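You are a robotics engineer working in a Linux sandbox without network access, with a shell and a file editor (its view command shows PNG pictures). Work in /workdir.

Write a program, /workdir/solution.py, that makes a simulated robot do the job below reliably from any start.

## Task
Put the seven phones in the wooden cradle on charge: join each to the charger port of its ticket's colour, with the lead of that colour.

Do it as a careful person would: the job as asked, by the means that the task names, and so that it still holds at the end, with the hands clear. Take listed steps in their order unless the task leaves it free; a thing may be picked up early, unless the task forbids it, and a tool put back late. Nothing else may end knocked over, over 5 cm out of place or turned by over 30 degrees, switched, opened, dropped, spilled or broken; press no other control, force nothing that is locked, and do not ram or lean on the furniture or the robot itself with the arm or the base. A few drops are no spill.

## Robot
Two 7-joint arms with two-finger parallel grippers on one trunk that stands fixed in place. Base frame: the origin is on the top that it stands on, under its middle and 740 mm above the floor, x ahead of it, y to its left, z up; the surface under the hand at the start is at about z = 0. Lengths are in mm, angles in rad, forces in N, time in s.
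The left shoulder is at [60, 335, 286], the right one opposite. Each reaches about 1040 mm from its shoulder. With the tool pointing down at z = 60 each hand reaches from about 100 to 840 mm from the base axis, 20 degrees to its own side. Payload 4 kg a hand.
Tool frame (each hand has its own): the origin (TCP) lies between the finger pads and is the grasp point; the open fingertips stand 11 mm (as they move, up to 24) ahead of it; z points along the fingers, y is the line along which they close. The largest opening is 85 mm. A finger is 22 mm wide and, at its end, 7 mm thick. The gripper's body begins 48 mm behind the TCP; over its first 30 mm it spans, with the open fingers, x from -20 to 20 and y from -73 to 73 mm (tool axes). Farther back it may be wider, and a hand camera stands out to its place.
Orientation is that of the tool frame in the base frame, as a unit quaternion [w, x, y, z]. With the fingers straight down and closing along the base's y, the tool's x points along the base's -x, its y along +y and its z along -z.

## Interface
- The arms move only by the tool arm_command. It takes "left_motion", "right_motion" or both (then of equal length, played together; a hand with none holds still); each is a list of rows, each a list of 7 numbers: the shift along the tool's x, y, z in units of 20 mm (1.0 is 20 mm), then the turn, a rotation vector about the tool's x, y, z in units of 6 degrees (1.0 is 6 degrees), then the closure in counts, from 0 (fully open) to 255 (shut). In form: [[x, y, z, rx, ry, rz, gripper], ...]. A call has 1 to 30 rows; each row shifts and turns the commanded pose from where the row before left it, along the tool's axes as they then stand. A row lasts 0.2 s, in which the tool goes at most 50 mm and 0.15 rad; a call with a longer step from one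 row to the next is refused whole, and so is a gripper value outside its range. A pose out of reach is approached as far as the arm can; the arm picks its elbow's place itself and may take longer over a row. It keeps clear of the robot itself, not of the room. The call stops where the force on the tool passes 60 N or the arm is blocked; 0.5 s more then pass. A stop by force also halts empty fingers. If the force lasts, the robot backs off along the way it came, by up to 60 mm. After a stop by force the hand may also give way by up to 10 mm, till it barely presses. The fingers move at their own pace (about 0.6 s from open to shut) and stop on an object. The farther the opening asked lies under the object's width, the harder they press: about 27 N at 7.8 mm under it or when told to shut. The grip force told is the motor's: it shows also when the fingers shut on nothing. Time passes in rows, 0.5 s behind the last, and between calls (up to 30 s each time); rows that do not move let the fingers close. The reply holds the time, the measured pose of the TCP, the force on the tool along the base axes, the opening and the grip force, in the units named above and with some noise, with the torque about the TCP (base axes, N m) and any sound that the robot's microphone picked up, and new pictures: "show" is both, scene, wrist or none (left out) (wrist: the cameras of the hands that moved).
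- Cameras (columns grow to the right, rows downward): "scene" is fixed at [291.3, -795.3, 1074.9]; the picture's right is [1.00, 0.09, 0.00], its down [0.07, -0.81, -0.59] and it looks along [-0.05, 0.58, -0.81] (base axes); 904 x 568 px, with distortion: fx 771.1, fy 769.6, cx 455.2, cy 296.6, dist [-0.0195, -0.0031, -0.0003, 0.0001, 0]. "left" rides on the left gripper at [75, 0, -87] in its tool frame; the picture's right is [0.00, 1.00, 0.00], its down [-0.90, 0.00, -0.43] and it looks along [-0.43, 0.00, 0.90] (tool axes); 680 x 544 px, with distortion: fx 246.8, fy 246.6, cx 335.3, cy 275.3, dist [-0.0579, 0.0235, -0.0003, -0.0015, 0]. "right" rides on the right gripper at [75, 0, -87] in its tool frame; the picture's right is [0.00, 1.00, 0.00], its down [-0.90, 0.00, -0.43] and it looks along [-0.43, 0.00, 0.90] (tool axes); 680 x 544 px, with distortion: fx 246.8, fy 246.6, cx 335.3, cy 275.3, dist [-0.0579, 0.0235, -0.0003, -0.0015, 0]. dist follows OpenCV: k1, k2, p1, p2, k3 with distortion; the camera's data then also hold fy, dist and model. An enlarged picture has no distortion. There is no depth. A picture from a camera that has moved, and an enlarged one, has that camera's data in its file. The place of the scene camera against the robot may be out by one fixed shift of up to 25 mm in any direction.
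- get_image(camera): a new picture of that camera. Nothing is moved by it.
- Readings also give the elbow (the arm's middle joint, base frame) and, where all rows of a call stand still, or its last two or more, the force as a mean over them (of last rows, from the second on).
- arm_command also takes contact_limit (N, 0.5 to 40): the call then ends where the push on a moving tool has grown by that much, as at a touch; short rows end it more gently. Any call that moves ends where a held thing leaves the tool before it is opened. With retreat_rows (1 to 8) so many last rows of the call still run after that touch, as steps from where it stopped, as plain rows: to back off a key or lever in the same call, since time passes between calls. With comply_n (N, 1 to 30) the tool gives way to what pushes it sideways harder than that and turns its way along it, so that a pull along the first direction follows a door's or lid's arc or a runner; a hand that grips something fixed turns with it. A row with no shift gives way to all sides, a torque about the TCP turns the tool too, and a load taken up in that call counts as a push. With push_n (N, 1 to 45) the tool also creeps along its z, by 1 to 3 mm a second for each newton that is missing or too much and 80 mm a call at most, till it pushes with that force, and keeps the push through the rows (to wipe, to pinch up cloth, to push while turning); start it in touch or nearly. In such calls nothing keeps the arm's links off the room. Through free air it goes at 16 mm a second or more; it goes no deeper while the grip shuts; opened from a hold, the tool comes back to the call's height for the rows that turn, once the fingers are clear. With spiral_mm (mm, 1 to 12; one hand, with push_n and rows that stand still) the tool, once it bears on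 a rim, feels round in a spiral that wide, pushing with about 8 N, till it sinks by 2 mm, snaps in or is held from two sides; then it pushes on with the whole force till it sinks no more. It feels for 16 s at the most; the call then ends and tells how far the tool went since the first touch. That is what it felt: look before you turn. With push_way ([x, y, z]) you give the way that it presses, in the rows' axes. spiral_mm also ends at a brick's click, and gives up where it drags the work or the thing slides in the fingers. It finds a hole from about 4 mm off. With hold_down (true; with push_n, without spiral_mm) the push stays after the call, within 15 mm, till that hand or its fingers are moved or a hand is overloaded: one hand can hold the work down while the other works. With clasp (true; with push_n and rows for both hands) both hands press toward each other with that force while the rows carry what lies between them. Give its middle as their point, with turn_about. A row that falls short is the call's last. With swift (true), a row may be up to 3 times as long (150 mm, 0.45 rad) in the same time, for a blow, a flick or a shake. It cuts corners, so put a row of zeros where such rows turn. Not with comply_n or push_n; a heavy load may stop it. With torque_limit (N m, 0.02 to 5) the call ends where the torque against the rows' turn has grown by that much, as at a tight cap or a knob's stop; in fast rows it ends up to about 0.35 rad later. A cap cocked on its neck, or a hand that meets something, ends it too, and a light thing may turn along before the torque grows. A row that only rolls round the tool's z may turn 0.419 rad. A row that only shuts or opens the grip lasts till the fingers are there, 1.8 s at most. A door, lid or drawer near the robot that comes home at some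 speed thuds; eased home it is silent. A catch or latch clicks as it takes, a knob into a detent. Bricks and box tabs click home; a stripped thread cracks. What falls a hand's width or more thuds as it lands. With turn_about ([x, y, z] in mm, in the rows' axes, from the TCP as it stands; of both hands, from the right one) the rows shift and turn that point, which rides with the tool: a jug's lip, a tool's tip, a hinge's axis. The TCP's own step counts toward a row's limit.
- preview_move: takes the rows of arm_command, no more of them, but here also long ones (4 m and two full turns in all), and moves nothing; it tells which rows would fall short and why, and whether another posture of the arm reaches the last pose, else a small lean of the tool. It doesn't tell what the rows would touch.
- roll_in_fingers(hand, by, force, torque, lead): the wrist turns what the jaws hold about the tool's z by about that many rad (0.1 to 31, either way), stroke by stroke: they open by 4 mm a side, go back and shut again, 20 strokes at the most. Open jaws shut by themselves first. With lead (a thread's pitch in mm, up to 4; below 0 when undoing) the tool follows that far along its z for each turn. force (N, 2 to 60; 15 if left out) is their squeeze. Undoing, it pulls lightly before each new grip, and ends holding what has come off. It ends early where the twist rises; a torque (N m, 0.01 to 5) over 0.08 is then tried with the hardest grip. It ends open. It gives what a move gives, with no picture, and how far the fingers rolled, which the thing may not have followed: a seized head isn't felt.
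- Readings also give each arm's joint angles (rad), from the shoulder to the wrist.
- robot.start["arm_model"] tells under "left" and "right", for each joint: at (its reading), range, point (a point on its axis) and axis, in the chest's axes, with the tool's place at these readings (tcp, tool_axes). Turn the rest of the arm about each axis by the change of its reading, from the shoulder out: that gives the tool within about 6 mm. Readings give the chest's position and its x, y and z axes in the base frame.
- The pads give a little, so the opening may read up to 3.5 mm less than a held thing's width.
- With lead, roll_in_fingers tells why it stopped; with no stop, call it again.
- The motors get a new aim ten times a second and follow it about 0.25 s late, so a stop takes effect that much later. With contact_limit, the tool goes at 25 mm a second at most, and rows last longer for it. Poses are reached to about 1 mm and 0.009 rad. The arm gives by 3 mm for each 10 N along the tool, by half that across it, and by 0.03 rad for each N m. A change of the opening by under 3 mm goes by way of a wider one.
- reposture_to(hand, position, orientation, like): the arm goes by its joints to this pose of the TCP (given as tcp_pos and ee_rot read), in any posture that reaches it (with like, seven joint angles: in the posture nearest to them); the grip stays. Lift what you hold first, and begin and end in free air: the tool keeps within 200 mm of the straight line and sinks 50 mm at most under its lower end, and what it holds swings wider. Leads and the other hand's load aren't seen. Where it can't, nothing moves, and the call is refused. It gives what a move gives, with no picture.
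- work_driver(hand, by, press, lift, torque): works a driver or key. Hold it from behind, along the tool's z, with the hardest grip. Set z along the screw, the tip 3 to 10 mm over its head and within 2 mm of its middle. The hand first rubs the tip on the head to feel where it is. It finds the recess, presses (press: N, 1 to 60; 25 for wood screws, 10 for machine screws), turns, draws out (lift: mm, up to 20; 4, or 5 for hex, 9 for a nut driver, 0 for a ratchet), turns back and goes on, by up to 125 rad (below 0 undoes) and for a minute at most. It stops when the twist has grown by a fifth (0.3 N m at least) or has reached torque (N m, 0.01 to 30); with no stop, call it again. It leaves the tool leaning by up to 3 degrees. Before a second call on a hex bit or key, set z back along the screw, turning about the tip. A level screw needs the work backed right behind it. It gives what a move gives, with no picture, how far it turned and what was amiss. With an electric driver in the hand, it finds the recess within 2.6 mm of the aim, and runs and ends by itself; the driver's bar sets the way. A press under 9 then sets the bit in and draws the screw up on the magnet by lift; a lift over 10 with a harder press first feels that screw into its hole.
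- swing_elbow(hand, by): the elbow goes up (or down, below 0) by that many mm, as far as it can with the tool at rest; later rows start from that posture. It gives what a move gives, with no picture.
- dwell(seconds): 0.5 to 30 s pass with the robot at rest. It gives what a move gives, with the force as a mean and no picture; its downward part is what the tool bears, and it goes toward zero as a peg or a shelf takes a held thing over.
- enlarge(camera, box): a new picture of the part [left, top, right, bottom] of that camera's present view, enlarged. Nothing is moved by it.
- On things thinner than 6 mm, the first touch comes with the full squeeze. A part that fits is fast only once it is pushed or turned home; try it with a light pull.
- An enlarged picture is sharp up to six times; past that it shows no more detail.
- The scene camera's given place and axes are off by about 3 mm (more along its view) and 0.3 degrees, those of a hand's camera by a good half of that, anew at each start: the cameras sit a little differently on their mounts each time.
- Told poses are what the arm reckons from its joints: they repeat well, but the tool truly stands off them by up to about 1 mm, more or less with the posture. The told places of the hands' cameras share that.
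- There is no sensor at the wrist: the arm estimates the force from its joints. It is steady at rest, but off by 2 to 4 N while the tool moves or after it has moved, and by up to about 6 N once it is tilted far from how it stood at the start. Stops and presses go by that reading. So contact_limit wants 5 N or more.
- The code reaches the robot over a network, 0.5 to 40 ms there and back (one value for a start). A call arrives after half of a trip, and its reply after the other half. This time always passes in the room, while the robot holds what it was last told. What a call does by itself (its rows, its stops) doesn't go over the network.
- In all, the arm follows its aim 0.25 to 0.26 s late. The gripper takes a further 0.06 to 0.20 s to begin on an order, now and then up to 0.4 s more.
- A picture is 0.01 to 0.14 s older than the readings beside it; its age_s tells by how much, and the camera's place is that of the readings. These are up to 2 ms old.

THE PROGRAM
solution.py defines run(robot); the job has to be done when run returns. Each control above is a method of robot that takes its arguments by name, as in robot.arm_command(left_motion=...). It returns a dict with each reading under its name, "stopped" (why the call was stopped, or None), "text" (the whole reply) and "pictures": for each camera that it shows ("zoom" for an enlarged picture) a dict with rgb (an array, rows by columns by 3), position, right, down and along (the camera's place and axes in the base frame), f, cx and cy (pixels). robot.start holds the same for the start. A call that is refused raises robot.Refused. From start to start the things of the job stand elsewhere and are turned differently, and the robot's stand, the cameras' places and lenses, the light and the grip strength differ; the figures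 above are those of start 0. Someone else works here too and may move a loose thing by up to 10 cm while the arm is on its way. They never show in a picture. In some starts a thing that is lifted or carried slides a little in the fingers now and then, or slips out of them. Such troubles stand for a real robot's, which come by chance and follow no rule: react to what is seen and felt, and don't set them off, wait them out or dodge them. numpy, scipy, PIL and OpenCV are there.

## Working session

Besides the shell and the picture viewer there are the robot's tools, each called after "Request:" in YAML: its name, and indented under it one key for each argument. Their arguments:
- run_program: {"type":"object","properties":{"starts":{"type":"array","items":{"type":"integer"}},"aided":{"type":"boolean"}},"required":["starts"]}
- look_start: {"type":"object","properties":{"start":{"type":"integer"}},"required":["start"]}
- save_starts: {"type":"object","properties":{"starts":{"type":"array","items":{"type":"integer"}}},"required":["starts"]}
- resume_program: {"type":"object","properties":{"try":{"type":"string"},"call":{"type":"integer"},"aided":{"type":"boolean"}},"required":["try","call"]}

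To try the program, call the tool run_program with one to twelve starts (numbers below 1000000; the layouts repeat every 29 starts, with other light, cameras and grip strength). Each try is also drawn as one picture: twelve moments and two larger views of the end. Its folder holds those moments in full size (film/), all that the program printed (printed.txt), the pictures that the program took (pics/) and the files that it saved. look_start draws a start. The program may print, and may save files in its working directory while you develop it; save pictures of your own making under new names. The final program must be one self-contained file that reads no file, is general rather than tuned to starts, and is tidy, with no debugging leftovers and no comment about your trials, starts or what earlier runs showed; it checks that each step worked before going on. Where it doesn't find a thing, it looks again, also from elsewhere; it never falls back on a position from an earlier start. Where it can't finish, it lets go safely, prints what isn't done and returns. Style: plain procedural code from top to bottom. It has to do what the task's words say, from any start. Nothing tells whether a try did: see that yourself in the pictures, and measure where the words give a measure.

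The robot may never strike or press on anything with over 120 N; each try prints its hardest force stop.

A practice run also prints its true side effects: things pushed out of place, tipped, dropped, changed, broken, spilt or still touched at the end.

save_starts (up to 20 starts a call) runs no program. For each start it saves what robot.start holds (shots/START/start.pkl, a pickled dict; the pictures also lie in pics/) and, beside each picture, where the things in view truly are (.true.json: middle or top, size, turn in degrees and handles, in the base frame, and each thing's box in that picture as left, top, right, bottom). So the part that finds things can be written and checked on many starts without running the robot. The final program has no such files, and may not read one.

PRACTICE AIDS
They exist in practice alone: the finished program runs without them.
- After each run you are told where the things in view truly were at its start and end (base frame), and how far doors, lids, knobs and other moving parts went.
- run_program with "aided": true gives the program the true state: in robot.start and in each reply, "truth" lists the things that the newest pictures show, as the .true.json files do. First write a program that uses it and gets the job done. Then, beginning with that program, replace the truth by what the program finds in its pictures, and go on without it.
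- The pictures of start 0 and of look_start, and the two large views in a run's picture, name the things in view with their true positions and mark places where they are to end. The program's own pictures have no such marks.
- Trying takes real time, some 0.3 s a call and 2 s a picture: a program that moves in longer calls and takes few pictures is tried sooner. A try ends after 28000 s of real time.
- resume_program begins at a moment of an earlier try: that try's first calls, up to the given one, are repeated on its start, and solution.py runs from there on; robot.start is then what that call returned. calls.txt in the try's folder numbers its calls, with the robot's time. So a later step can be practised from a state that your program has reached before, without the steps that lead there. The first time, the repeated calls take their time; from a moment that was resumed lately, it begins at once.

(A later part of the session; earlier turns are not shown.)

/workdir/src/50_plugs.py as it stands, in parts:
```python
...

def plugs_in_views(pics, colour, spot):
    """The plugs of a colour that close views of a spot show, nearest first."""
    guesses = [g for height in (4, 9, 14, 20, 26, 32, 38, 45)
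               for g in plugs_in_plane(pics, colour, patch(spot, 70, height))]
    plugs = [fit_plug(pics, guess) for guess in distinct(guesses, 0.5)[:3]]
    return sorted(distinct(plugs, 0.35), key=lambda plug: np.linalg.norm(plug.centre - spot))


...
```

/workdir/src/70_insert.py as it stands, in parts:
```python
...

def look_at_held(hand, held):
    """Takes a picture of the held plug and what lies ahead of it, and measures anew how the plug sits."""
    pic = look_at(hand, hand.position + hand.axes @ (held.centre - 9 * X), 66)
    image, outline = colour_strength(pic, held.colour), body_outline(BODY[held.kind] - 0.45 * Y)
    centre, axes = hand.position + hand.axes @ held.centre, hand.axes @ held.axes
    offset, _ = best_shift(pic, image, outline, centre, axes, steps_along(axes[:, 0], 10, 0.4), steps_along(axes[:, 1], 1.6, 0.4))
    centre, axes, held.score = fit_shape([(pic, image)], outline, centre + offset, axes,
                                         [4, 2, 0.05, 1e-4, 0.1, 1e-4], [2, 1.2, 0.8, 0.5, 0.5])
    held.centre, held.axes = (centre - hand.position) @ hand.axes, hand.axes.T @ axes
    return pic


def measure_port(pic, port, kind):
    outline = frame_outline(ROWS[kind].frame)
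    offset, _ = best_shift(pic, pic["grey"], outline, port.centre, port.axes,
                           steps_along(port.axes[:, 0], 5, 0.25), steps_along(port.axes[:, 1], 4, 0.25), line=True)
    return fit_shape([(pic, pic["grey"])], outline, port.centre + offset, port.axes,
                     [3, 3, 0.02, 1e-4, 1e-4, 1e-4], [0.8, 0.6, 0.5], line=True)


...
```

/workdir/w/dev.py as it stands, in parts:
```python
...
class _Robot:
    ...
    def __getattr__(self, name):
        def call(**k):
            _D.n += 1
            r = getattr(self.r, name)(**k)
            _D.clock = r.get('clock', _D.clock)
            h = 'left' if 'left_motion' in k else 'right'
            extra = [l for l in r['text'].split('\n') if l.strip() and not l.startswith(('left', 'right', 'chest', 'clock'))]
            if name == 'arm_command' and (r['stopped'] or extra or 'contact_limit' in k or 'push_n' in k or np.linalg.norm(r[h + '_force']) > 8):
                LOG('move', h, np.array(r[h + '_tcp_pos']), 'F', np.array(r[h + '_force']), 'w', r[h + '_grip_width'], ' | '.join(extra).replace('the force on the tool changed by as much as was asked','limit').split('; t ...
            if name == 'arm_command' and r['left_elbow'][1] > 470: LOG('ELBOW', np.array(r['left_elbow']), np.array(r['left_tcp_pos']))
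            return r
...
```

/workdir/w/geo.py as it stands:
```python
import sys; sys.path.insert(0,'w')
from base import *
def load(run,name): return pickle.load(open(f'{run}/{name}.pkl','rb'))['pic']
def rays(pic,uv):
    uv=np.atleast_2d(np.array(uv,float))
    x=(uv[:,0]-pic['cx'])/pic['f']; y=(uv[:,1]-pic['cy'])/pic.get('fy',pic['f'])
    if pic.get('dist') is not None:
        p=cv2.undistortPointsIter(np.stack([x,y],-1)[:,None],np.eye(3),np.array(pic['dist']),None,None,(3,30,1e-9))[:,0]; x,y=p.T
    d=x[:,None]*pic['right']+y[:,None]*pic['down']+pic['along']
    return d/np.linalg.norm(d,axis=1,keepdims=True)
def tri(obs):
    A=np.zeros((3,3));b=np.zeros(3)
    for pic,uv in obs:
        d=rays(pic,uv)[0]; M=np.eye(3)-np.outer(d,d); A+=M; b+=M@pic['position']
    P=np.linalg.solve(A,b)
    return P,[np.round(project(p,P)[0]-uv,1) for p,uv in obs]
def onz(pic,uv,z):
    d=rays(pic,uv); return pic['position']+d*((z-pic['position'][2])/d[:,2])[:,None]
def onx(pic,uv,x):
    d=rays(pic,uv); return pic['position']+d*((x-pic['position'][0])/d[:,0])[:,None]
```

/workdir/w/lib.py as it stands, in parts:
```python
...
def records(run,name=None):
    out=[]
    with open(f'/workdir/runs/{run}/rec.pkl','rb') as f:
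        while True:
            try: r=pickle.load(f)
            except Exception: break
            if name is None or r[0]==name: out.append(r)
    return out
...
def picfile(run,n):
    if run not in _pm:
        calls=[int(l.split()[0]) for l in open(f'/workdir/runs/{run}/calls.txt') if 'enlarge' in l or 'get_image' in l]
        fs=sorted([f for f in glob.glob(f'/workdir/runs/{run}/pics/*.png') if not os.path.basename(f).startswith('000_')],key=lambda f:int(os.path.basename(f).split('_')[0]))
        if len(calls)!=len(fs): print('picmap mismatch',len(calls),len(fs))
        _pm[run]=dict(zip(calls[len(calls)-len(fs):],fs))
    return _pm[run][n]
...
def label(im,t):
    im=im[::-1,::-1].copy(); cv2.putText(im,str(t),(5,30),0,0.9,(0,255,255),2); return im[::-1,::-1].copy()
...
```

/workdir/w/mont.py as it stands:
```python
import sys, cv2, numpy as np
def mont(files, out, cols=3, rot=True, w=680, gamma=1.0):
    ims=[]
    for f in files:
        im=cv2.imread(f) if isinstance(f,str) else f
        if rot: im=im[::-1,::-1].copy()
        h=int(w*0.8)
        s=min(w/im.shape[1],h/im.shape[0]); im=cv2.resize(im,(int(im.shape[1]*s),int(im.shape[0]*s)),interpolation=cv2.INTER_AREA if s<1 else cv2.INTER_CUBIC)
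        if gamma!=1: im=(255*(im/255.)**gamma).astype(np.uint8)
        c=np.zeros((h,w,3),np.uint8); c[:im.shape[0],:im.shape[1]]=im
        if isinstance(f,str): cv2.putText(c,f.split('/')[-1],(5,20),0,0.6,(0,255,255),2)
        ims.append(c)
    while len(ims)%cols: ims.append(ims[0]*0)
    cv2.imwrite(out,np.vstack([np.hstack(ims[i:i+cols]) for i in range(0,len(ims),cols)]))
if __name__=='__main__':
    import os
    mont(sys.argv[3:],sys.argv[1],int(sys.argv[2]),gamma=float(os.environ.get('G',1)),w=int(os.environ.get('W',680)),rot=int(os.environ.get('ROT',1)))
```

Request:
run_program:
  starts: [3,13,4,1]

```text
start 3: the program ran to its end; ended at 645 s after 546 calls; force stops 0; side effects: none; picture: runs/013_start3/film.png
truly, at the start (base frame, mm): blue charging lead middle [217.0, 124.0, 2.0]; blue wide plug middle [315.0, 125.0, 4.0], turned -101.0 degrees; blue narrow plug middle [306.0, 86.0, 4.0], turned -101.0 degrees; yellow charging lead middle [255.0, 251.0, 2.0]; yellow wide plug middle [348.0, 281.0, 4.0], turned -84.0 degrees; yellow narrow plug middle [351.0, 241.0, 4.0], turned -84.0 degrees; red charging lead middle [234.0, 190.0, 2.0]; red wide plug middle [331.0, 201.0, 4.0], turned -95.0 degrees; red narrow plug middle [326.0, 161.0, 4.0], turned -95.0 degrees; white charging lead middle [255.0, -62.0, 2.0]; white wide plug middle [346.0, -27.0, 4.0], turned -81.0 degrees; white narrow plug middle [351.0, -67.0, 4.0], turned -81.0 degrees; green charging lead middle [250.0, -120.0, 2.0]; green wide plug middle [347.0, -102.0, 4.0], turned -90.0 degrees; green narrow plug middle [343.0, -142.0, 4.0], turned -92.0 degrees; purple charging lead middle [250.0, 30.0, 2.0]
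truly, at the end (base frame, mm): blue charging lead middle [289.0, 119.0, 9.0]; blue wide plug middle [389.0, 130.0, 26.0], turned -90.0 degrees; blue narrow plug middle [373.0, 68.0, 4.0], turned -109.0 degrees; yellow charging lead middle [350.0, 198.0, 39.0]; yellow wide plug middle [386.0, 178.0, 27.0], turned -82.0 degrees; yellow narrow plug middle [457.0, 183.0, 72.0], turned -93.0 degrees; red charging lead middle [235.0, 189.0, 2.0]; red wide plug middle [332.0, 199.0, 4.0], turned -96.0 degrees; red narrow plug middle [326.0, 161.0, 4.0], turned -95.0 degrees; white charging lead middle [334.0, 10.0, 17.0]; white wide plug middle [371.0, 106.0, 5.0], turned -38.0 degrees; white narrow plug middle [430.0, 40.0, 50.0], turned -56.0 degrees; green charging lead middle [350.0, -57.0, 39.0]; green wide plug middle [388.0, -119.0, 26.0], turned -91.0 degrees; green narrow plug middle [458.0, -46.0, 73.0], turned -90.0 degrees; purple charging lead middle [293.0, -32.0, 7.0]
yellow wide True
yellow narrow True
blue wide True
blue narrow False
red wide False
red narrow False
white wide False
white narrow False
purple wide True
purple narrow False
green wide True
green narrow True
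orange wide True
orange narrow True

start 13: the program ran to its end; ended at 580 s after 474 calls; force stops 1, the hardest at 60 N; side effects: none; picture: runs/013_start13/film.png
truly, at the start (base frame, mm): blue charging lead middle [200.0, 156.0, 2.0]; blue wide plug middle [295.0, 176.0, 4.0], turned -90.0 degrees; blue narrow plug middle [294.0, 136.0, 4.0], turned -90.0 degrees; yellow charging lead middle [241.0, 400.0, 2.0]; yellow wide plug middle [330.0, 359.0, 4.0], turned -127.0 degrees; yellow narrow plug middle [305.0, 327.0, 4.0], turned -127.0 degrees; red charging lead middle [206.0, 254.0, 2.0]; red wide plug middle [303.0, 261.0, 4.0], turned -97.0 degrees; red narrow plug middle [297.0, 222.0, 4.0], turned -97.0 degrees; white charging lead middle [224.0, 7.0, 2.0]; white wide plug middle [321.0, 20.0, 4.0], turned -94.0 degrees; white narrow plug middle [316.0, -20.0, 4.0], turned -94.0 degrees; green charging lead middle [202.0, -82.0, 2.0]; green wide plug middle [296.0, -53.0, 4.0], turned -85.0 degrees; green narrow plug middle [298.0, -93.0, 4.0], turned -85.0 degrees; purple charging lead middle [199.0, 73.0, 2.0]
truly, at the end (base frame, mm): blue charging lead middle [240.0, 159.0, 8.0]; blue wide plug middle [338.0, 180.0, 26.0], turned -90.0 degrees; blue narrow plug middle [330.0, 124.0, 4.0], turned -95.0 degrees; yellow charging lead middle [258.0, 162.0, 12.0]; yellow wide plug middle [338.0, 230.0, 26.0], turned -90.0 degrees; yellow narrow plug middle [196.0, 55.0, 5.0], turned 158.0 degrees; red charging lead middle [230.0, 105.0, 11.0]; red wide plug middle [337.0, 80.0, 25.0], turned -90.0 degrees; red narrow plug middle [259.0, 205.0, 4.0], turned -28.0 degrees; white charging lead middle [235.0, 97.0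, 14.0]; white wide plug middle [338.0, 130.0, 25.0], turned -90.0 degrees; white narrow plug middle [306.0, 12.0, 4.0], turned -127.0 degrees; green charging lead middle [294.0, -14.0, 57.0]; green wide plug middle [339.0, -70.0, 26.0], turned -90.0 degrees; green narrow plug middle [408.0, 4.0, 73.0], turned -90.0 degrees; purple charging lead middle [246.0, 64.0, 7.0]
yellow wide True
blue wide True
red wide True
white wide True
purple wide True
green wide True
orange wide True
yellow narrow False
blue narrow False
red narrow False
white narrow False
purple narrow False
green narrow True
orange narrow True

start 4: the program ran to its end; ended at 591 s after 501 calls; force stops 1, the hardest at 60 N; side effects: none; picture: runs/013_start4/film.png
truly, at the start (base frame, mm): blue charging lead middle [226.0, 36.0, 2.0]; blue wide plug middle [316.0, 73.0, 4.0], turned -79.0 degrees; blue narrow plug middle [323.0, 33.0, 4.0], turned -79.0 degrees; yellow charging lead middle [251.0, 237.0, 3.0]; yellow wide plug middle [342.0, 273.0, 4.0], turned -80.0 degrees; yellow narrow plug middle [346.0, 233.0, 4.0], turned -79.0 degrees; red charging lead middle [206.0, 192.0, 3.0]; red wide plug middle [299.0, 168.0, 5.0], turned -117.0 degrees; red narrow plug middle [282.0, 131.0, 4.0], turned -116.0 degrees; white charging lead middle [219.0, -79.0, 2.0]; white wide plug middle [317.0, -74.0, 4.0], turned -98.0 degrees; white narrow plug middle [310.0, -113.0, 4.0], turned -98.0 degrees; green charging lead middle [151.0, -197.0, 2.0]; green wide plug middle [239.0, -155.0, 4.0], turned -77.0 degrees; green narrow plug middle [247.0, -195.0, 4.0], turned -77.0 degrees; purple charging lead middle [200.0, -20.0, 2.0]
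truly, at the end (base frame, mm): blue charging lead middle [240.0, 64.0, 7.0]; blue wide plug middle [338.0, 80.0, 25.0], turned -90.0 degrees; blue narrow plug middle [331.0, 37.0, 4.0], turned -93.0 degrees; yellow charging lead middle [304.0, 157.0, 63.0]; yellow wide plug middle [339.0, 130.0, 26.0], turned -90.0 degrees; yellow narrow plug middle [408.0, 133.0, 73.0], turned -90.0 degrees; red charging lead middle [300.0, 46.0, 34.0]; red wide plug middle [336.0, -18.0, 25.0], turned -97.0 degrees; red narrow plug middle [407.0, 56.0, 72.0], turned -90.0 degrees; white charging lead middle [231.0, -7.0, 9.0]; white wide plug middle [329.0, 23.0, 7.0], turned -94.0 degrees; white narrow plug middle [309.0, -84.0, 4.0], turned -122.0 degrees; green charging lead middle [227.0, -166.0, 9.0]; green wide plug middle [338.0, -170.0, 26.0], turned -90.0 degrees; green narrow plug middle [293.0, -210.0, 4.0], turned -96.0 degrees; purple charging lead middle [269.0, 6.0, 8.0]
yellow wide True
blue wide True
red wide True
white wide False
purple wide True
green wide True
orange wide False
yellow narrow True
blue narrow False
red narrow True
white narrow False
purple narrow False
green narrow False
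orange narrow True

start 1: the program ran to its end; ended at 632 s after 497 calls; force stops 0; side effects: none; picture: runs/013_start1/film.png
truly, at the start (base frame, mm): blue charging lead middle [231.0, 171.0, 2.0]; blue wide plug middle [328.0, 174.0, 4.0], turned -100.0 degrees; blue narrow plug middle [323.0, 151.0, 4.0], turned -89.0 degrees; yellow charging lead middle [241.0, 295.0, 2.0]; yellow wide plug middle [328.0, 339.0, 4.0], turned -74.0 degrees; yellow narrow plug middle [337.0, 301.0, 4.0], turned -74.0 degrees; red charging lead middle [179.0, 224.0, 2.0]; red wide plug middle [271.0, 257.0, 4.0], turned -81.0 degrees; red narrow plug middle [276.0, 217.0, 4.0], turned -83.0 degrees; white charging lead middle [266.0, -14.0, 2.0]; white wide plug middle [357.0, 23.0, 4.0], turned -80.0 degrees; white narrow plug middle [363.0, -17.0, 4.0], turned -80.0 degrees; green charging lead middle [213.0, -78.0, 2.0]; green wide plug middle [308.0, -58.0, 4.0], turned -90.0 degrees; green narrow plug middle [307.0, -98.0, 4.0], turned -90.0 degrees; purple charging lead middle [281.0, 110.0, 2.0]
truly, at the end (base frame, mm): blue charging lead middle [234.0, 172.0, 2.0]; blue wide plug middle [331.0, 177.0, 4.0], turned -98.0 degrees; blue narrow plug middle [326.0, 151.0, 4.0], turned -90.0 degrees; yellow charging lead middle [354.0, 254.0, 65.0]; yellow wide plug middle [389.0, 230.0, 26.0], turned -90.0 degrees; yellow narrow plug middle [458.0, 232.0, 73.0], turned -90.0 degrees; red charging lead middle [349.0, 146.0, 20.0]; red wide plug middle [302.0, 256.0, 5.0], turned 6.0 degrees; red narrow plug middle [457.0, 155.0, 71.0], turned -87.0 degrees; white charging lead middle [252.0, 96.0, 5.0]; white wide plug middle [354.0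, 110.0, 13.0], turned -91.0 degrees; white narrow plug middle [332.0, 33.0, 4.0], turned -117.0 degrees; green charging lead middle [349.0, -8.0, 39.0]; green wide plug middle [389.0, -70.0, 26.0], turned -90.0 degrees; green narrow plug middle [458.0, 4.0, 73.0], turned -90.0 degrees; purple charging lead middle [345.0, 0.0, 26.0]
yellow wide True
yellow narrow True
blue wide False
blue narrow False
red wide False
red narrow True
white wide False
white narrow False
purple wide False
purple narrow True
green wide True
green narrow True
orange wide True
orange narrow True
```

```bash
cd /workdir; grep END runs/013*/log.txt; cat > w/sc.py <<'E'
from lib import *
import re
def scenes(run):
    return [picfile(run,int(l.split()[0][1:])) for l in open(f'/workdir/runs/{run}/log.txt') if l.rstrip().endswith(' scene')]
if __name__=='__main__':
    L=[]
    for run in sys.argv[1:]:
        L.append(cv2.imread(sorted(glob.glob(f'runs/{run}/film/*'))[-1]))
    print(sorted(glob.glob(f'runs/{run}/film/*')))
E
python3 w/sc.py 013_start3; python3 - <<'E'
import sys; sys.path.insert(0,'w')
from lib import *
L=[]
for run in ('013_start3','013_start13','013_start4','013_start1'):
    R=records(run,'scan_bench'); 
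    calls=[int(l.split()[0]) for l in open(f'runs/{run}/calls.txt') if 'enlarge' in l]
    r=R[-1]; ns=[n for n in calls if r[1]<n<=r[2]]
    L+=[label(cv2.imread(picfile(run,n)),run[4:]+' '+str(n)) for n in ns[-3:]]
mont(L,'w/m.png',3,w=600,gamma=0.8)
E
```

```text
runs/013_start1/log.txt:#497 t632  END real 744.23 cpu 57.44
runs/013_start13/log.txt:#474 t580  END real 696.50 cpu 53.88
runs/013_start3/log.txt:#546 t644  END real 793.27 cpu 58.25
runs/013_start4/log.txt:#501 t591  END real 724.49 cpu 56.73
['runs/013_start3/film/00_0s.png', 'runs/013_start3/film/01_35s.png', 'runs/013_start3/film/02_70s.png', 'runs/013_start3/film/03_97s.png', 'runs/013_start3/film/04_141s.png', 'runs/013_start3/film/05_191s.png', 'runs/013_start3/film/06_277s.png', 'runs/013_start3/film/07_367s.png', 'runs/013_start3/film/08_479s.png', 'runs/013_start3/film/09_557s.png', 'runs/013_start3/film/10_598s.png', 'runs/013_start3/film/11_645s.png']
```

View /workdir/w/m.png

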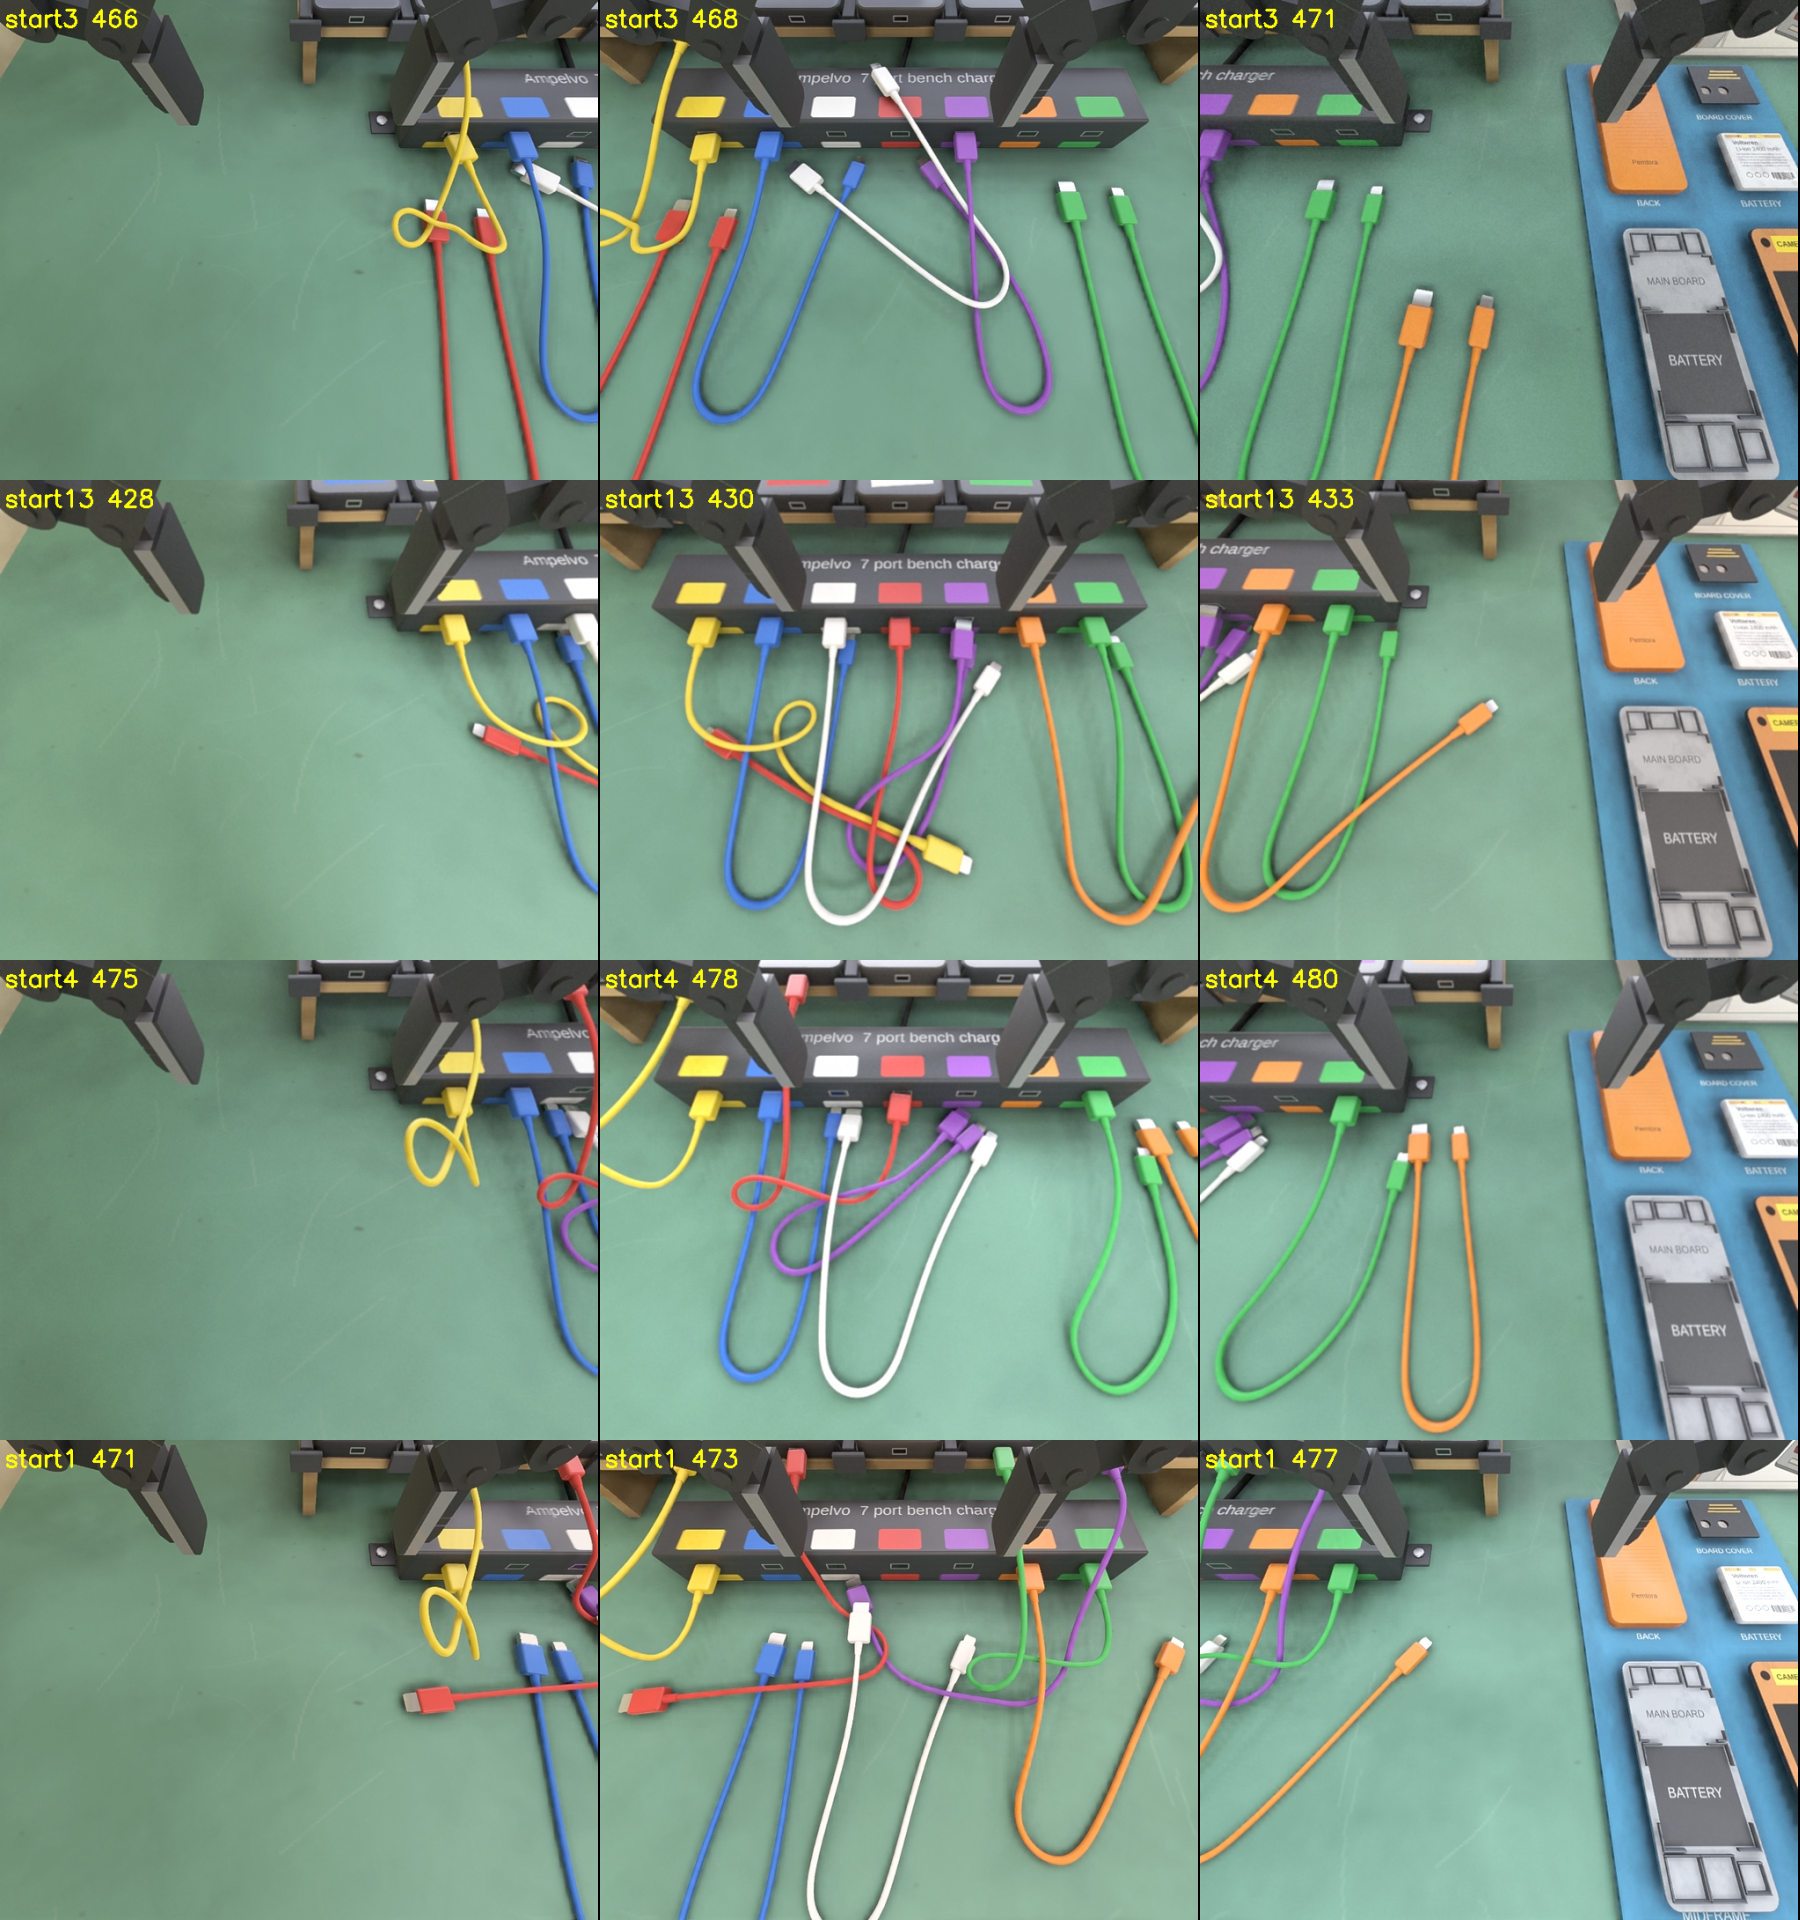

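```bash
cd /workdir; cat > w/lg.py <<'E'
import sys,re
# usage: lg.py run [colour kind | fail | all] 
run=sys.argv[1]; sel=' '.join(sys.argv[2:]) or 'fail'
blocks=[];cur=[]
for l in open(f'/workdir/runs/{run}/log.txt'):
    l=l.rstrip()
    if re.match(r'#\d+ t\d+  >connect',l): blocks.append(cur); cur=[]
    cur.append(l)
blocks.append(cur)
def c(l):
    l=re.sub(r' +',' ',l); l=re.sub(r' t\d+ ',' ',l,1); l=l.replace('score=','s').replace('A(3, 3), ','').replace('plugs_in_views','seen').replace('look_at_held','held').replace('measure_port','port').replace('[ ','[').replace(' ]',']')
    l=re.sub(r'(\d+\.\d)\d+(?=[ \]])',r'\1',l); l=re.sub(r'stopped in row \d+ \(\w+ hand\): ','STOP ',l)
    return l[:190]
for b in blocks:
    t='\n'.join(b)
    if sel=='all' or (sel=='fail' and 'connect  = False' in t) or (b and sel in b[0]):
        for l in b:
            if ' scene' in l or 'scan_bench' in l or '>plug_in' in l: continue
            print(c(l))
E
python3 w/lg.py 013_start13 all | head -150
```

```text
#4 fit_fingers = ([2.7 0.3 -3.3], 0.89)
#6 fit_fingers = ([-1. -1.3 0.7], 0.89)
#14 fit_row = ([349.8 79.8 25.9], 0.69)
#18 fit_row = ([421.6 79.7 71.1], 0.39)
#18 find_ports = {14}
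#26 >connect yellow wide
#33 seen = (<yellow wide [329.6 358.3 3.4] ypr[-36.2 -0.2 3.2] s0.47>, <yellow narrow [305.8 326.3 2.8] ypr[-36.5 0.6 1.5] s0.44>)
#35 move left [327. 360.1 25.2] F [-0.3 -1.5 1.2] w 27.60
#37 pick_up left <yellow wide [329.6 358.3 3.4] ypr[-36.2 -0.2 3.2] s0.47> = <yellow wide [-3.1 -0. 21.2] ypr[0. -0. 0.]>
#39 held <yellow wide [-3.0 -0.5 21.2] ypr[0. -1.4 -0.] s0.65> pic39
#39 port = ([348.9 229.9 26.], 0.85)
#41 move left [335.3 229.9 46.4] F [-13.2 1. 3.4] w 16.0 heard: snap
#44 plug_in = True
#44 connect = True
#45 >connect blue wide
#53 seen = (<blue wide [295.6 175.4 2.6] ypr[-0.1 -1.1 -2.2] s0.73>, <blue narrow [295.8 135.3 1.7] ypr[0.2 1.5 -3.5] s0.58>)
#55 move left [293.6 175.7 24.8] F [-1.3 -1. 1.4] w 22.80
#57 pick_up left <blue wide [295.6 175.4 2.6] ypr[-0.1 -1.1 -2.2] s0.73> = <blue wide [-2. -0. 20.8] ypr[0. -0. 0.]>
#59 held <blue wide [-2.2 -0.3 20.8] ypr[0. -1.6 -0.] s0.74> pic59
#59 port = ([348.9 179.9 26.], 0.83)
#61 move left [336.1 180. 46.3] F [-10.9 -1.5 4.5] w 16.0 heard: snap
#64 plug_in = True
#64 connect = True
#65 >connect red wide
#71 seen = (<red wide [303.2 261.1 3.3] ypr[-7.4 0.3 -3.5] s0.76>)
#73 move left [302.3 261.3 25.3] F [0.5 1.2 2.9] w 22.80
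#75 pick_up left <red wide [303.2 261.1 3.3] ypr[-7.4 0.3 -3.5] s0.76> = <red wide [-0.9 -0. 21.3] ypr[0. -0. 0.]>
#77 held <red wide [-2.1 -0.5 21.3] ypr[0. -0.5 -0.] s0.66> pic77
#77 port = ([349.2 79.8 26.], 0.81)
#79 move left [336.9 80.1 46.6] F [-14.3 -1.3 2.3] w 16.0 heard: snap
#82 plug_in = True
#82 connect = True
#83 >connect white wide
#89 seen = (<white wide [320.7 19.6 2.6] ypr[-4.4 -0.3 -2.6] s0.52>, <white narrow [317.8 -20.3 2.2] ypr[-4.3 0.1 -3.5] s0.57>)
#91 move left [318.2 20.4 24.3] F [-0.6 0.8 2.2] w 23.20
#93 pick_up left <white wide [320.7 19.6 2.6] ypr[-4.4 -0.3 -2.6] s0.52> = <white wide [-2.6 -0. 20.3] ypr[0. -0. 0.]>
#95 held <white wide [-7.6 0.6 20.3] ypr[-0. -13.1 -0.] s0.35> pic95
#95 port = ([348.9 129.7 26.], 0.87)
#97 held <white wide [-13.8 1.3 21.7] ypr[-0. -15.7 -0.] s0.43> pic97
#97 port = ([348.7 129.8 26.], 0.88)
#99 held <white wide [-13.4 1.5 21.6] ypr[-0. -16.1 -0.] s0.41> pic99
#99 port = ([348.6 129.8 26.], 0.95)
#101 move left [323.4 128.6 41.5] F [-4.4 1.6 0.1] w 16.00
#103 held <white wide [-14.1 1.4 21.8] ypr[-0. -15.1 -0.] s0.41> pic103
#103 port = ([348.6 129.9 26.], 0.87)
#105 move left [323.4 127.8 43.6] F [-7. 0.6 0.3] w 16.00
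#107 held <white wide [-13.4 1.9 21.6] ypr[-0. -16. -0.] s0.41> pic107
#107 port = ([348.5 130.2 26.], 0.86)
#109 move left [323. 128.1 44.6] F [-4.9 1.3 1.] w 16.00
#111 held <white wide [-13.9 1.4 21.7] ypr[-0. -15.9 -0.] s0.40> pic111
#111 port = ([349.1 129.7 26.], 0.77)
#113 held <white wide [-14.1 1.0 21.8] ypr[-0. -15.1 -0.] s0.40> pic113
#113 port = ([348.8 129.6 26.], 0.84)
#115 move left [323.4 128.7 41.5] F [-3.2 2. 0.1] w 16.00
#117 held <white wide [-14.0 1.5 21.8] ypr[-0. -15.3 -0.] s0.40> pic117
#117 port = ([348.5 129.8 26.], 0.88)
#119 held <white wide [-13.7 1.3 21.7] ypr[-0. -15.6 -0.] s0.41> pic119
#119 port = ([348.6 129.7 26.], 0.67)
#121 move left [323. 127.9 46.7] F [-5.6 1.7 1.2] w 16.00
#123 held <white wide [-13.7 1.7 21.7] ypr[-0. -15.9 -0.] s0.42> pic123
#123 port = ([348.5 130.1 26.], 0.86)
#125 held <white wide [-14.1 1.6 21.8] ypr[-0. -15.5 -0.] s0.41> pic125
#125 port = ([348.9 129.8 26.], 0.88)
#127 move left [322.9 127.7 40.] F [-6.6 -0.8 1.2] w 16.00
#129 plug_in = False
#143 seen = (<white wide [318.8 127.2 11.0] ypr[12.3 -1.3 0.6] s0.45>, <white narrow [360.7 125.3 42.0] ypr[-89. -2.5 -13.1] s0.36>)
#145 move left [316. 126.9 30.5] F [2.5 1. 2.8] w 22.80
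#147 pick_up left <white wide [318.8 127.2 11.0] ypr[12.3 -1.3 0.6] s0.45> = <white wide [-2.8 -0. 19.4] ypr[0. -0. 0.]>
#149 held <white wide [-3.3 0.7 19.4] ypr[-0. 11.2 0.] s0.57> pic149
#149 port = ([349.1 130.0 26.], 0.87)
#151 held <white wide [-2.6 -0.3 19.5] ypr[-0. -3.4 0.] s0.73> pic151
#151 port = ([349.0 129.9 26.], 0.98)
#153 held <white wide [-1.6 -0.4 19.5] ypr[-0. -11.1 0.] s0.28> pic153
#153 port = ([348.9 129.6 26.], 0.87)
#155 move left [332.4 130.3 43.3] F [-11.8 -2.4 1.3] w 16.0 heard: snap
#158 plug_in = True
#158 connect = True
#159 >connect purple wide
#165 seen = (<purple wide [291.8 102.7 3.0] ypr[5.9 -1.5 -1.] s0.72>, <purple narrow [296.1 62.9 2.4] ypr[6. -2.9 -2.4] s0.67>)
#167 move left [289.5 101.7 27.6] F [-1. -0.7 4.1] w 22.8 STOP limit
#169 pick_up left <purple wide [291.8 102.7 3.0] ypr[5.9 -1.5 -1.] s0.72> = <purple wide [-2.3 0. 23.6] ypr[0. -0. 0.]>
#171 held <purple wide [-1.8 -0.4 23.6] ypr[0. -2.9 0.] s0.66> pic171
#171 port = ([348.6 29.8 26.], 0.93)
#173 held <purple wide [-1.5 -0.3 23.6] ypr[0. -2.6 0.] s0.61> pic173
#173 port = ([348.8 29.8 26.], 0.83)
#175 move left [335.7 30.2 49.2] F [-10.8 2.6 1.8] w 16.0 heard: snap
#178 plug_in = True
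#178 connect = True
#179 >connect green wide
#186 seen = (<green narrow [300.1 -92.6 3.1] ypr[5. 1.1 0.4] s0.59>, <green wide [296.5 -52.7 4.0] ypr[5. 0.2 -0.4] s0.42>)
#188 move right [294.2 -52.8 24.5] F [-1.1 1.2 2.9] w 23.20
#190 pick_up right <green wide [296.5 -52.7 4.0] ypr[5. 0.2 -0.4] s0.42> = <green wide [-2.4 -0. 20.4] ypr[0. -0. 0.]>
#192 held <green wide [-1.8 -0.4 20.4] ypr[0. 0.1 0.] s0.68> pic192
#192 port = ([349.7 -70.2 26.], 0.77)
#194 move right [337.2 -69.7 46.3] F [-10.8 1.3 4.2] w 16.0 heard: snap
#197 plug_in = True
#197 connect = True
#198 >connect orange wide
#204 seen = (<orange narrow [265.4 -194.1 3.1] ypr[-1.4 -1.4 0.8] s0.62>, <orange wide [266.4 -154.1 4.0] ypr[-0.9 -2.6 1.1] s0.60>)
#206 move right [263.6 -154.1 25.3] F [-0.1 0.9 2.9] w 23.60
#208 pick_up right <orange wide [266.4 -154.1 4.0] ypr[-0.9 -2.6 1.1] s0.60> = <orange wide [-2.8 0. 21.2] ypr[0. -0. 0.]>
#210 held <orange wide [-2.8 -0.3 21.2] ypr[-0. 0.6 0.] s0.49> pic210
#210 port = ([350.3 -20.2 26.], 0.70)
#212 move right [337.3 -19.9 47.1] F [-11.4 0. 4.2] w 16.0 heard: snap
#215 plug_in = True
#215 connect = True
#216 >connect yellow narrow
#223 seen = (<yellow narrow [198.3 51.6 4.2] ypr[-115.1 -4.7 -2.9] s0.53>)
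#225 move left [199.7 53.4 30.8] F [0.5 0.3 0.] w 33.6 STOP limit
#228 pick_up left <yellow narrow [198.3 51.6 4.2] ypr[-115.1 -4.7 -2.9] s0.53> = None
#242 seen = (<yellow narrow [186.2 45.0 2.8] ypr[-121.1 -4.2 0.6] s0.49>)
#244 move left [188. 47.7 29.2] F [1.6 0.1 4.4] w 33.2 STOP limit
#247 pick_up left <yellow narrow [186.2 45.0 2.8] ypr[-121.1 -4.2 0.6] s0.49> = None
#254 connect = False
#255 >connect blue narrow
#262 seen = (<blue wide [338.6 180.1 24.4] ypr[0.2 -0.2 -0.5] s0.69>, <blue narrow [375.4 187.9 15.4] ypr[-90. 0.1 -29.4] s0.40>)
#263 move left [376. 191.7 65.3] F [-4.4 8.3 41.6] w 32.00
#264 move left [376.4 191.4 65.7] F [-0.6 2.3 4.4] w 30.0 STOP limit
#267 pick_up left <blue narrow [375.4 187.9 15.4] ypr[-90. 0.1 -29.4] s0.40> = None
#268 ELBOW [293. 486.9 599.8] [375.6 191.4 219.2]
#283 seen = (<blue wide [338.5 180.0 24.9] ypr[-0.1 1.1 -1.2] s0.43>)
#289 seen = (<blue wide [338.3 180.0 25.1] ypr[0.2 0.9 42.8] s0.41>, <blue narrow [370.4 181.6 21.5] ypr[-91. 4.8 0.4] s0.39>)
#290 move left [371.8 184.6 65.7] F [-1.1 0.5 2.] w 30.0 stops so far: 1, the hardest at 60 N | STOP the force on the tool passed its limit at 60 N (the readings are from after the stop)
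#291 move left [371.9 184.7 65.6] F [-1.3 1.1 1.3] w 30.0 stops so far: 1, the hardest at 60 N | STOP limit
#292 move left [371.9 184.5 66.] F [-0.9 0. 0.9] w 0.0 stops so far: 1, the hardest at 60 N
#293 move left [371.8 184.8 66.2] F [-1.2 1.4 1.9] w 20.0 stops so far: 1, the hardest at 60 N
#294 move left [371.4 184.2 95.4] F [-0.5 -0.1 -1.4] w 20.0 stops so far: 1, the hardest at 60 N
#294 pick_up left <blue narrow [370.4 181.6 21.5] ypr[-91. 4.8 0.4] s0.39> = None
#295 move left [371.9 184.1 220.2] F [1. 2.4 -0.2] w 20.0 stops so far: 1, the hardest at 60 N
#295 ELBOW [294.2 480. 602.] [371.9 184.1 220.2]
#297 move left [308.2 349.8 120.4] F [-0.4 0.4 1.2] w 84.8 stops so far: 1, the hardest at 60 N
#299 move left [310.8 79.4 118.5] F [0.2 -0.2 0.3] w 84.8 stops so far: 1, the hardest at 60 N
#301 move left [259.9 350.6 239.2] F [0.8 1.7 -0.3] w 84.8 stops so far: 1, the hardest at 60 N
#302 move right [310.4 -190.2 120.4] F [0.6 -0.8 1.6] w 85.2 stops so far: 1, the hardest at 60 N
#303 connect = False
#304 >connect red narrow
#305 move right [259.6 -350.1 239.4] F [0.8 0.2 1.4] w 85.2 stops so far: 1, the hardest at 60 N
#306 move left [322. 247.1 119.1] F [-0.5 1.4 -0.2] w 84.8 stops so far: 1, the hardest at 60 N
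#308 move left [323.1 148.2 120.3] F [-3.1 2.5 1.3] w 84.8 stops so far: 1, the hardest at 60 N
#310 move left [257.5 196.9 120.] F [-0.7 -0.1 0.1] w 84.8 stops so far: 1, the hardest at 60 N
#311 seen = ()
#312 move left [413. 130.4 119.7] F [-2.1 1. 0.4] w 84.8 stops so far: 1, the hardest at 60 N
#314 move left [412.5 30. 120.1] F [-0.2 1.5 1.4] w 84.8 stops so far: 1, the hardest at 60 N
#316 move left [348.2 81.6 119.1] F [0.4 0.1 0.3] w 84.8 stops so far: 1, the hardest at 60 N
#317 seen = (<red wide [337.5 79.7 24.2] ypr[0.2 0.4 -3.9] s0.66>, <red narrow [370.7 79.3 21.3] ypr[-90.2 0.1 4.9] s0.43>)
#318 move left [371.3 82.1 65.3] F [-3.2 5. 22.8] w 30.4 stops so far: 1, the hardest at 60 N
#319 move left [371.2 81.7 65.5] F [-1.5 1.8 4.9] w 30.0 stops so far: 1, the hardest at 60 N | STOP limit
#320 move left [371.3 81.7 65.8] F [-1.1 1.5 3.3] w 0.0 stops so far: 1, the hardest at 60 N
#321 move left [371.9 81.5 66.4] F [-0.7 1.5 4.1] w 20.0 stops so far: 1, the hardest at 60 N
#322 move left [370.7 81.5 95.6] F [0.3 1.7 -0.2] w 20.0 stops so far: 1, the hardest at 60 N/workdir/w/lg.py:11: DeprecationWarning: 'count' is passed as positional argument
  l=re.sub(r' +',' ',l); l=re.sub(r' t\d+ ',' ',l,1); l=l.replace('score=','s').replace('A(3, 3), ','').replace('plugs_in_views','seen').replace('look_at_held','held').replace('measure_port','port').replace('[ ','[').replace(' ]',']')
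```

```bash
cd /workdir; sed -i "s/,' ',l,1)/,' ',l,count=1)/" w/lg.py; sed -i "s/not l.startswith(('left', 'right', 'chest', 'clock'))/not l.startswith(('left', 'right', 'chest', 'clock', 'stops so far', 'hardest press'))/" w/dev.py; python3 - <<'E'
import sys; sys.path.insert(0,'w')
from sc import *
L=[]
for run,k in (('013_start13',(0,1,2,3,4,6)),('013_start3',(0,1,2,3,10,13))):
    S=scenes(run)
    for i in k: L.append(cv2.resize(cv2.imread(S[i])[90:450,340:790],None,fx=1.4,fy=1.4,interpolation=cv2.INTER_CUBIC))
mont(L,'w/m.png',4,w=490,gamma=0.8,rot=False)
E
```

```text
(no output)
```

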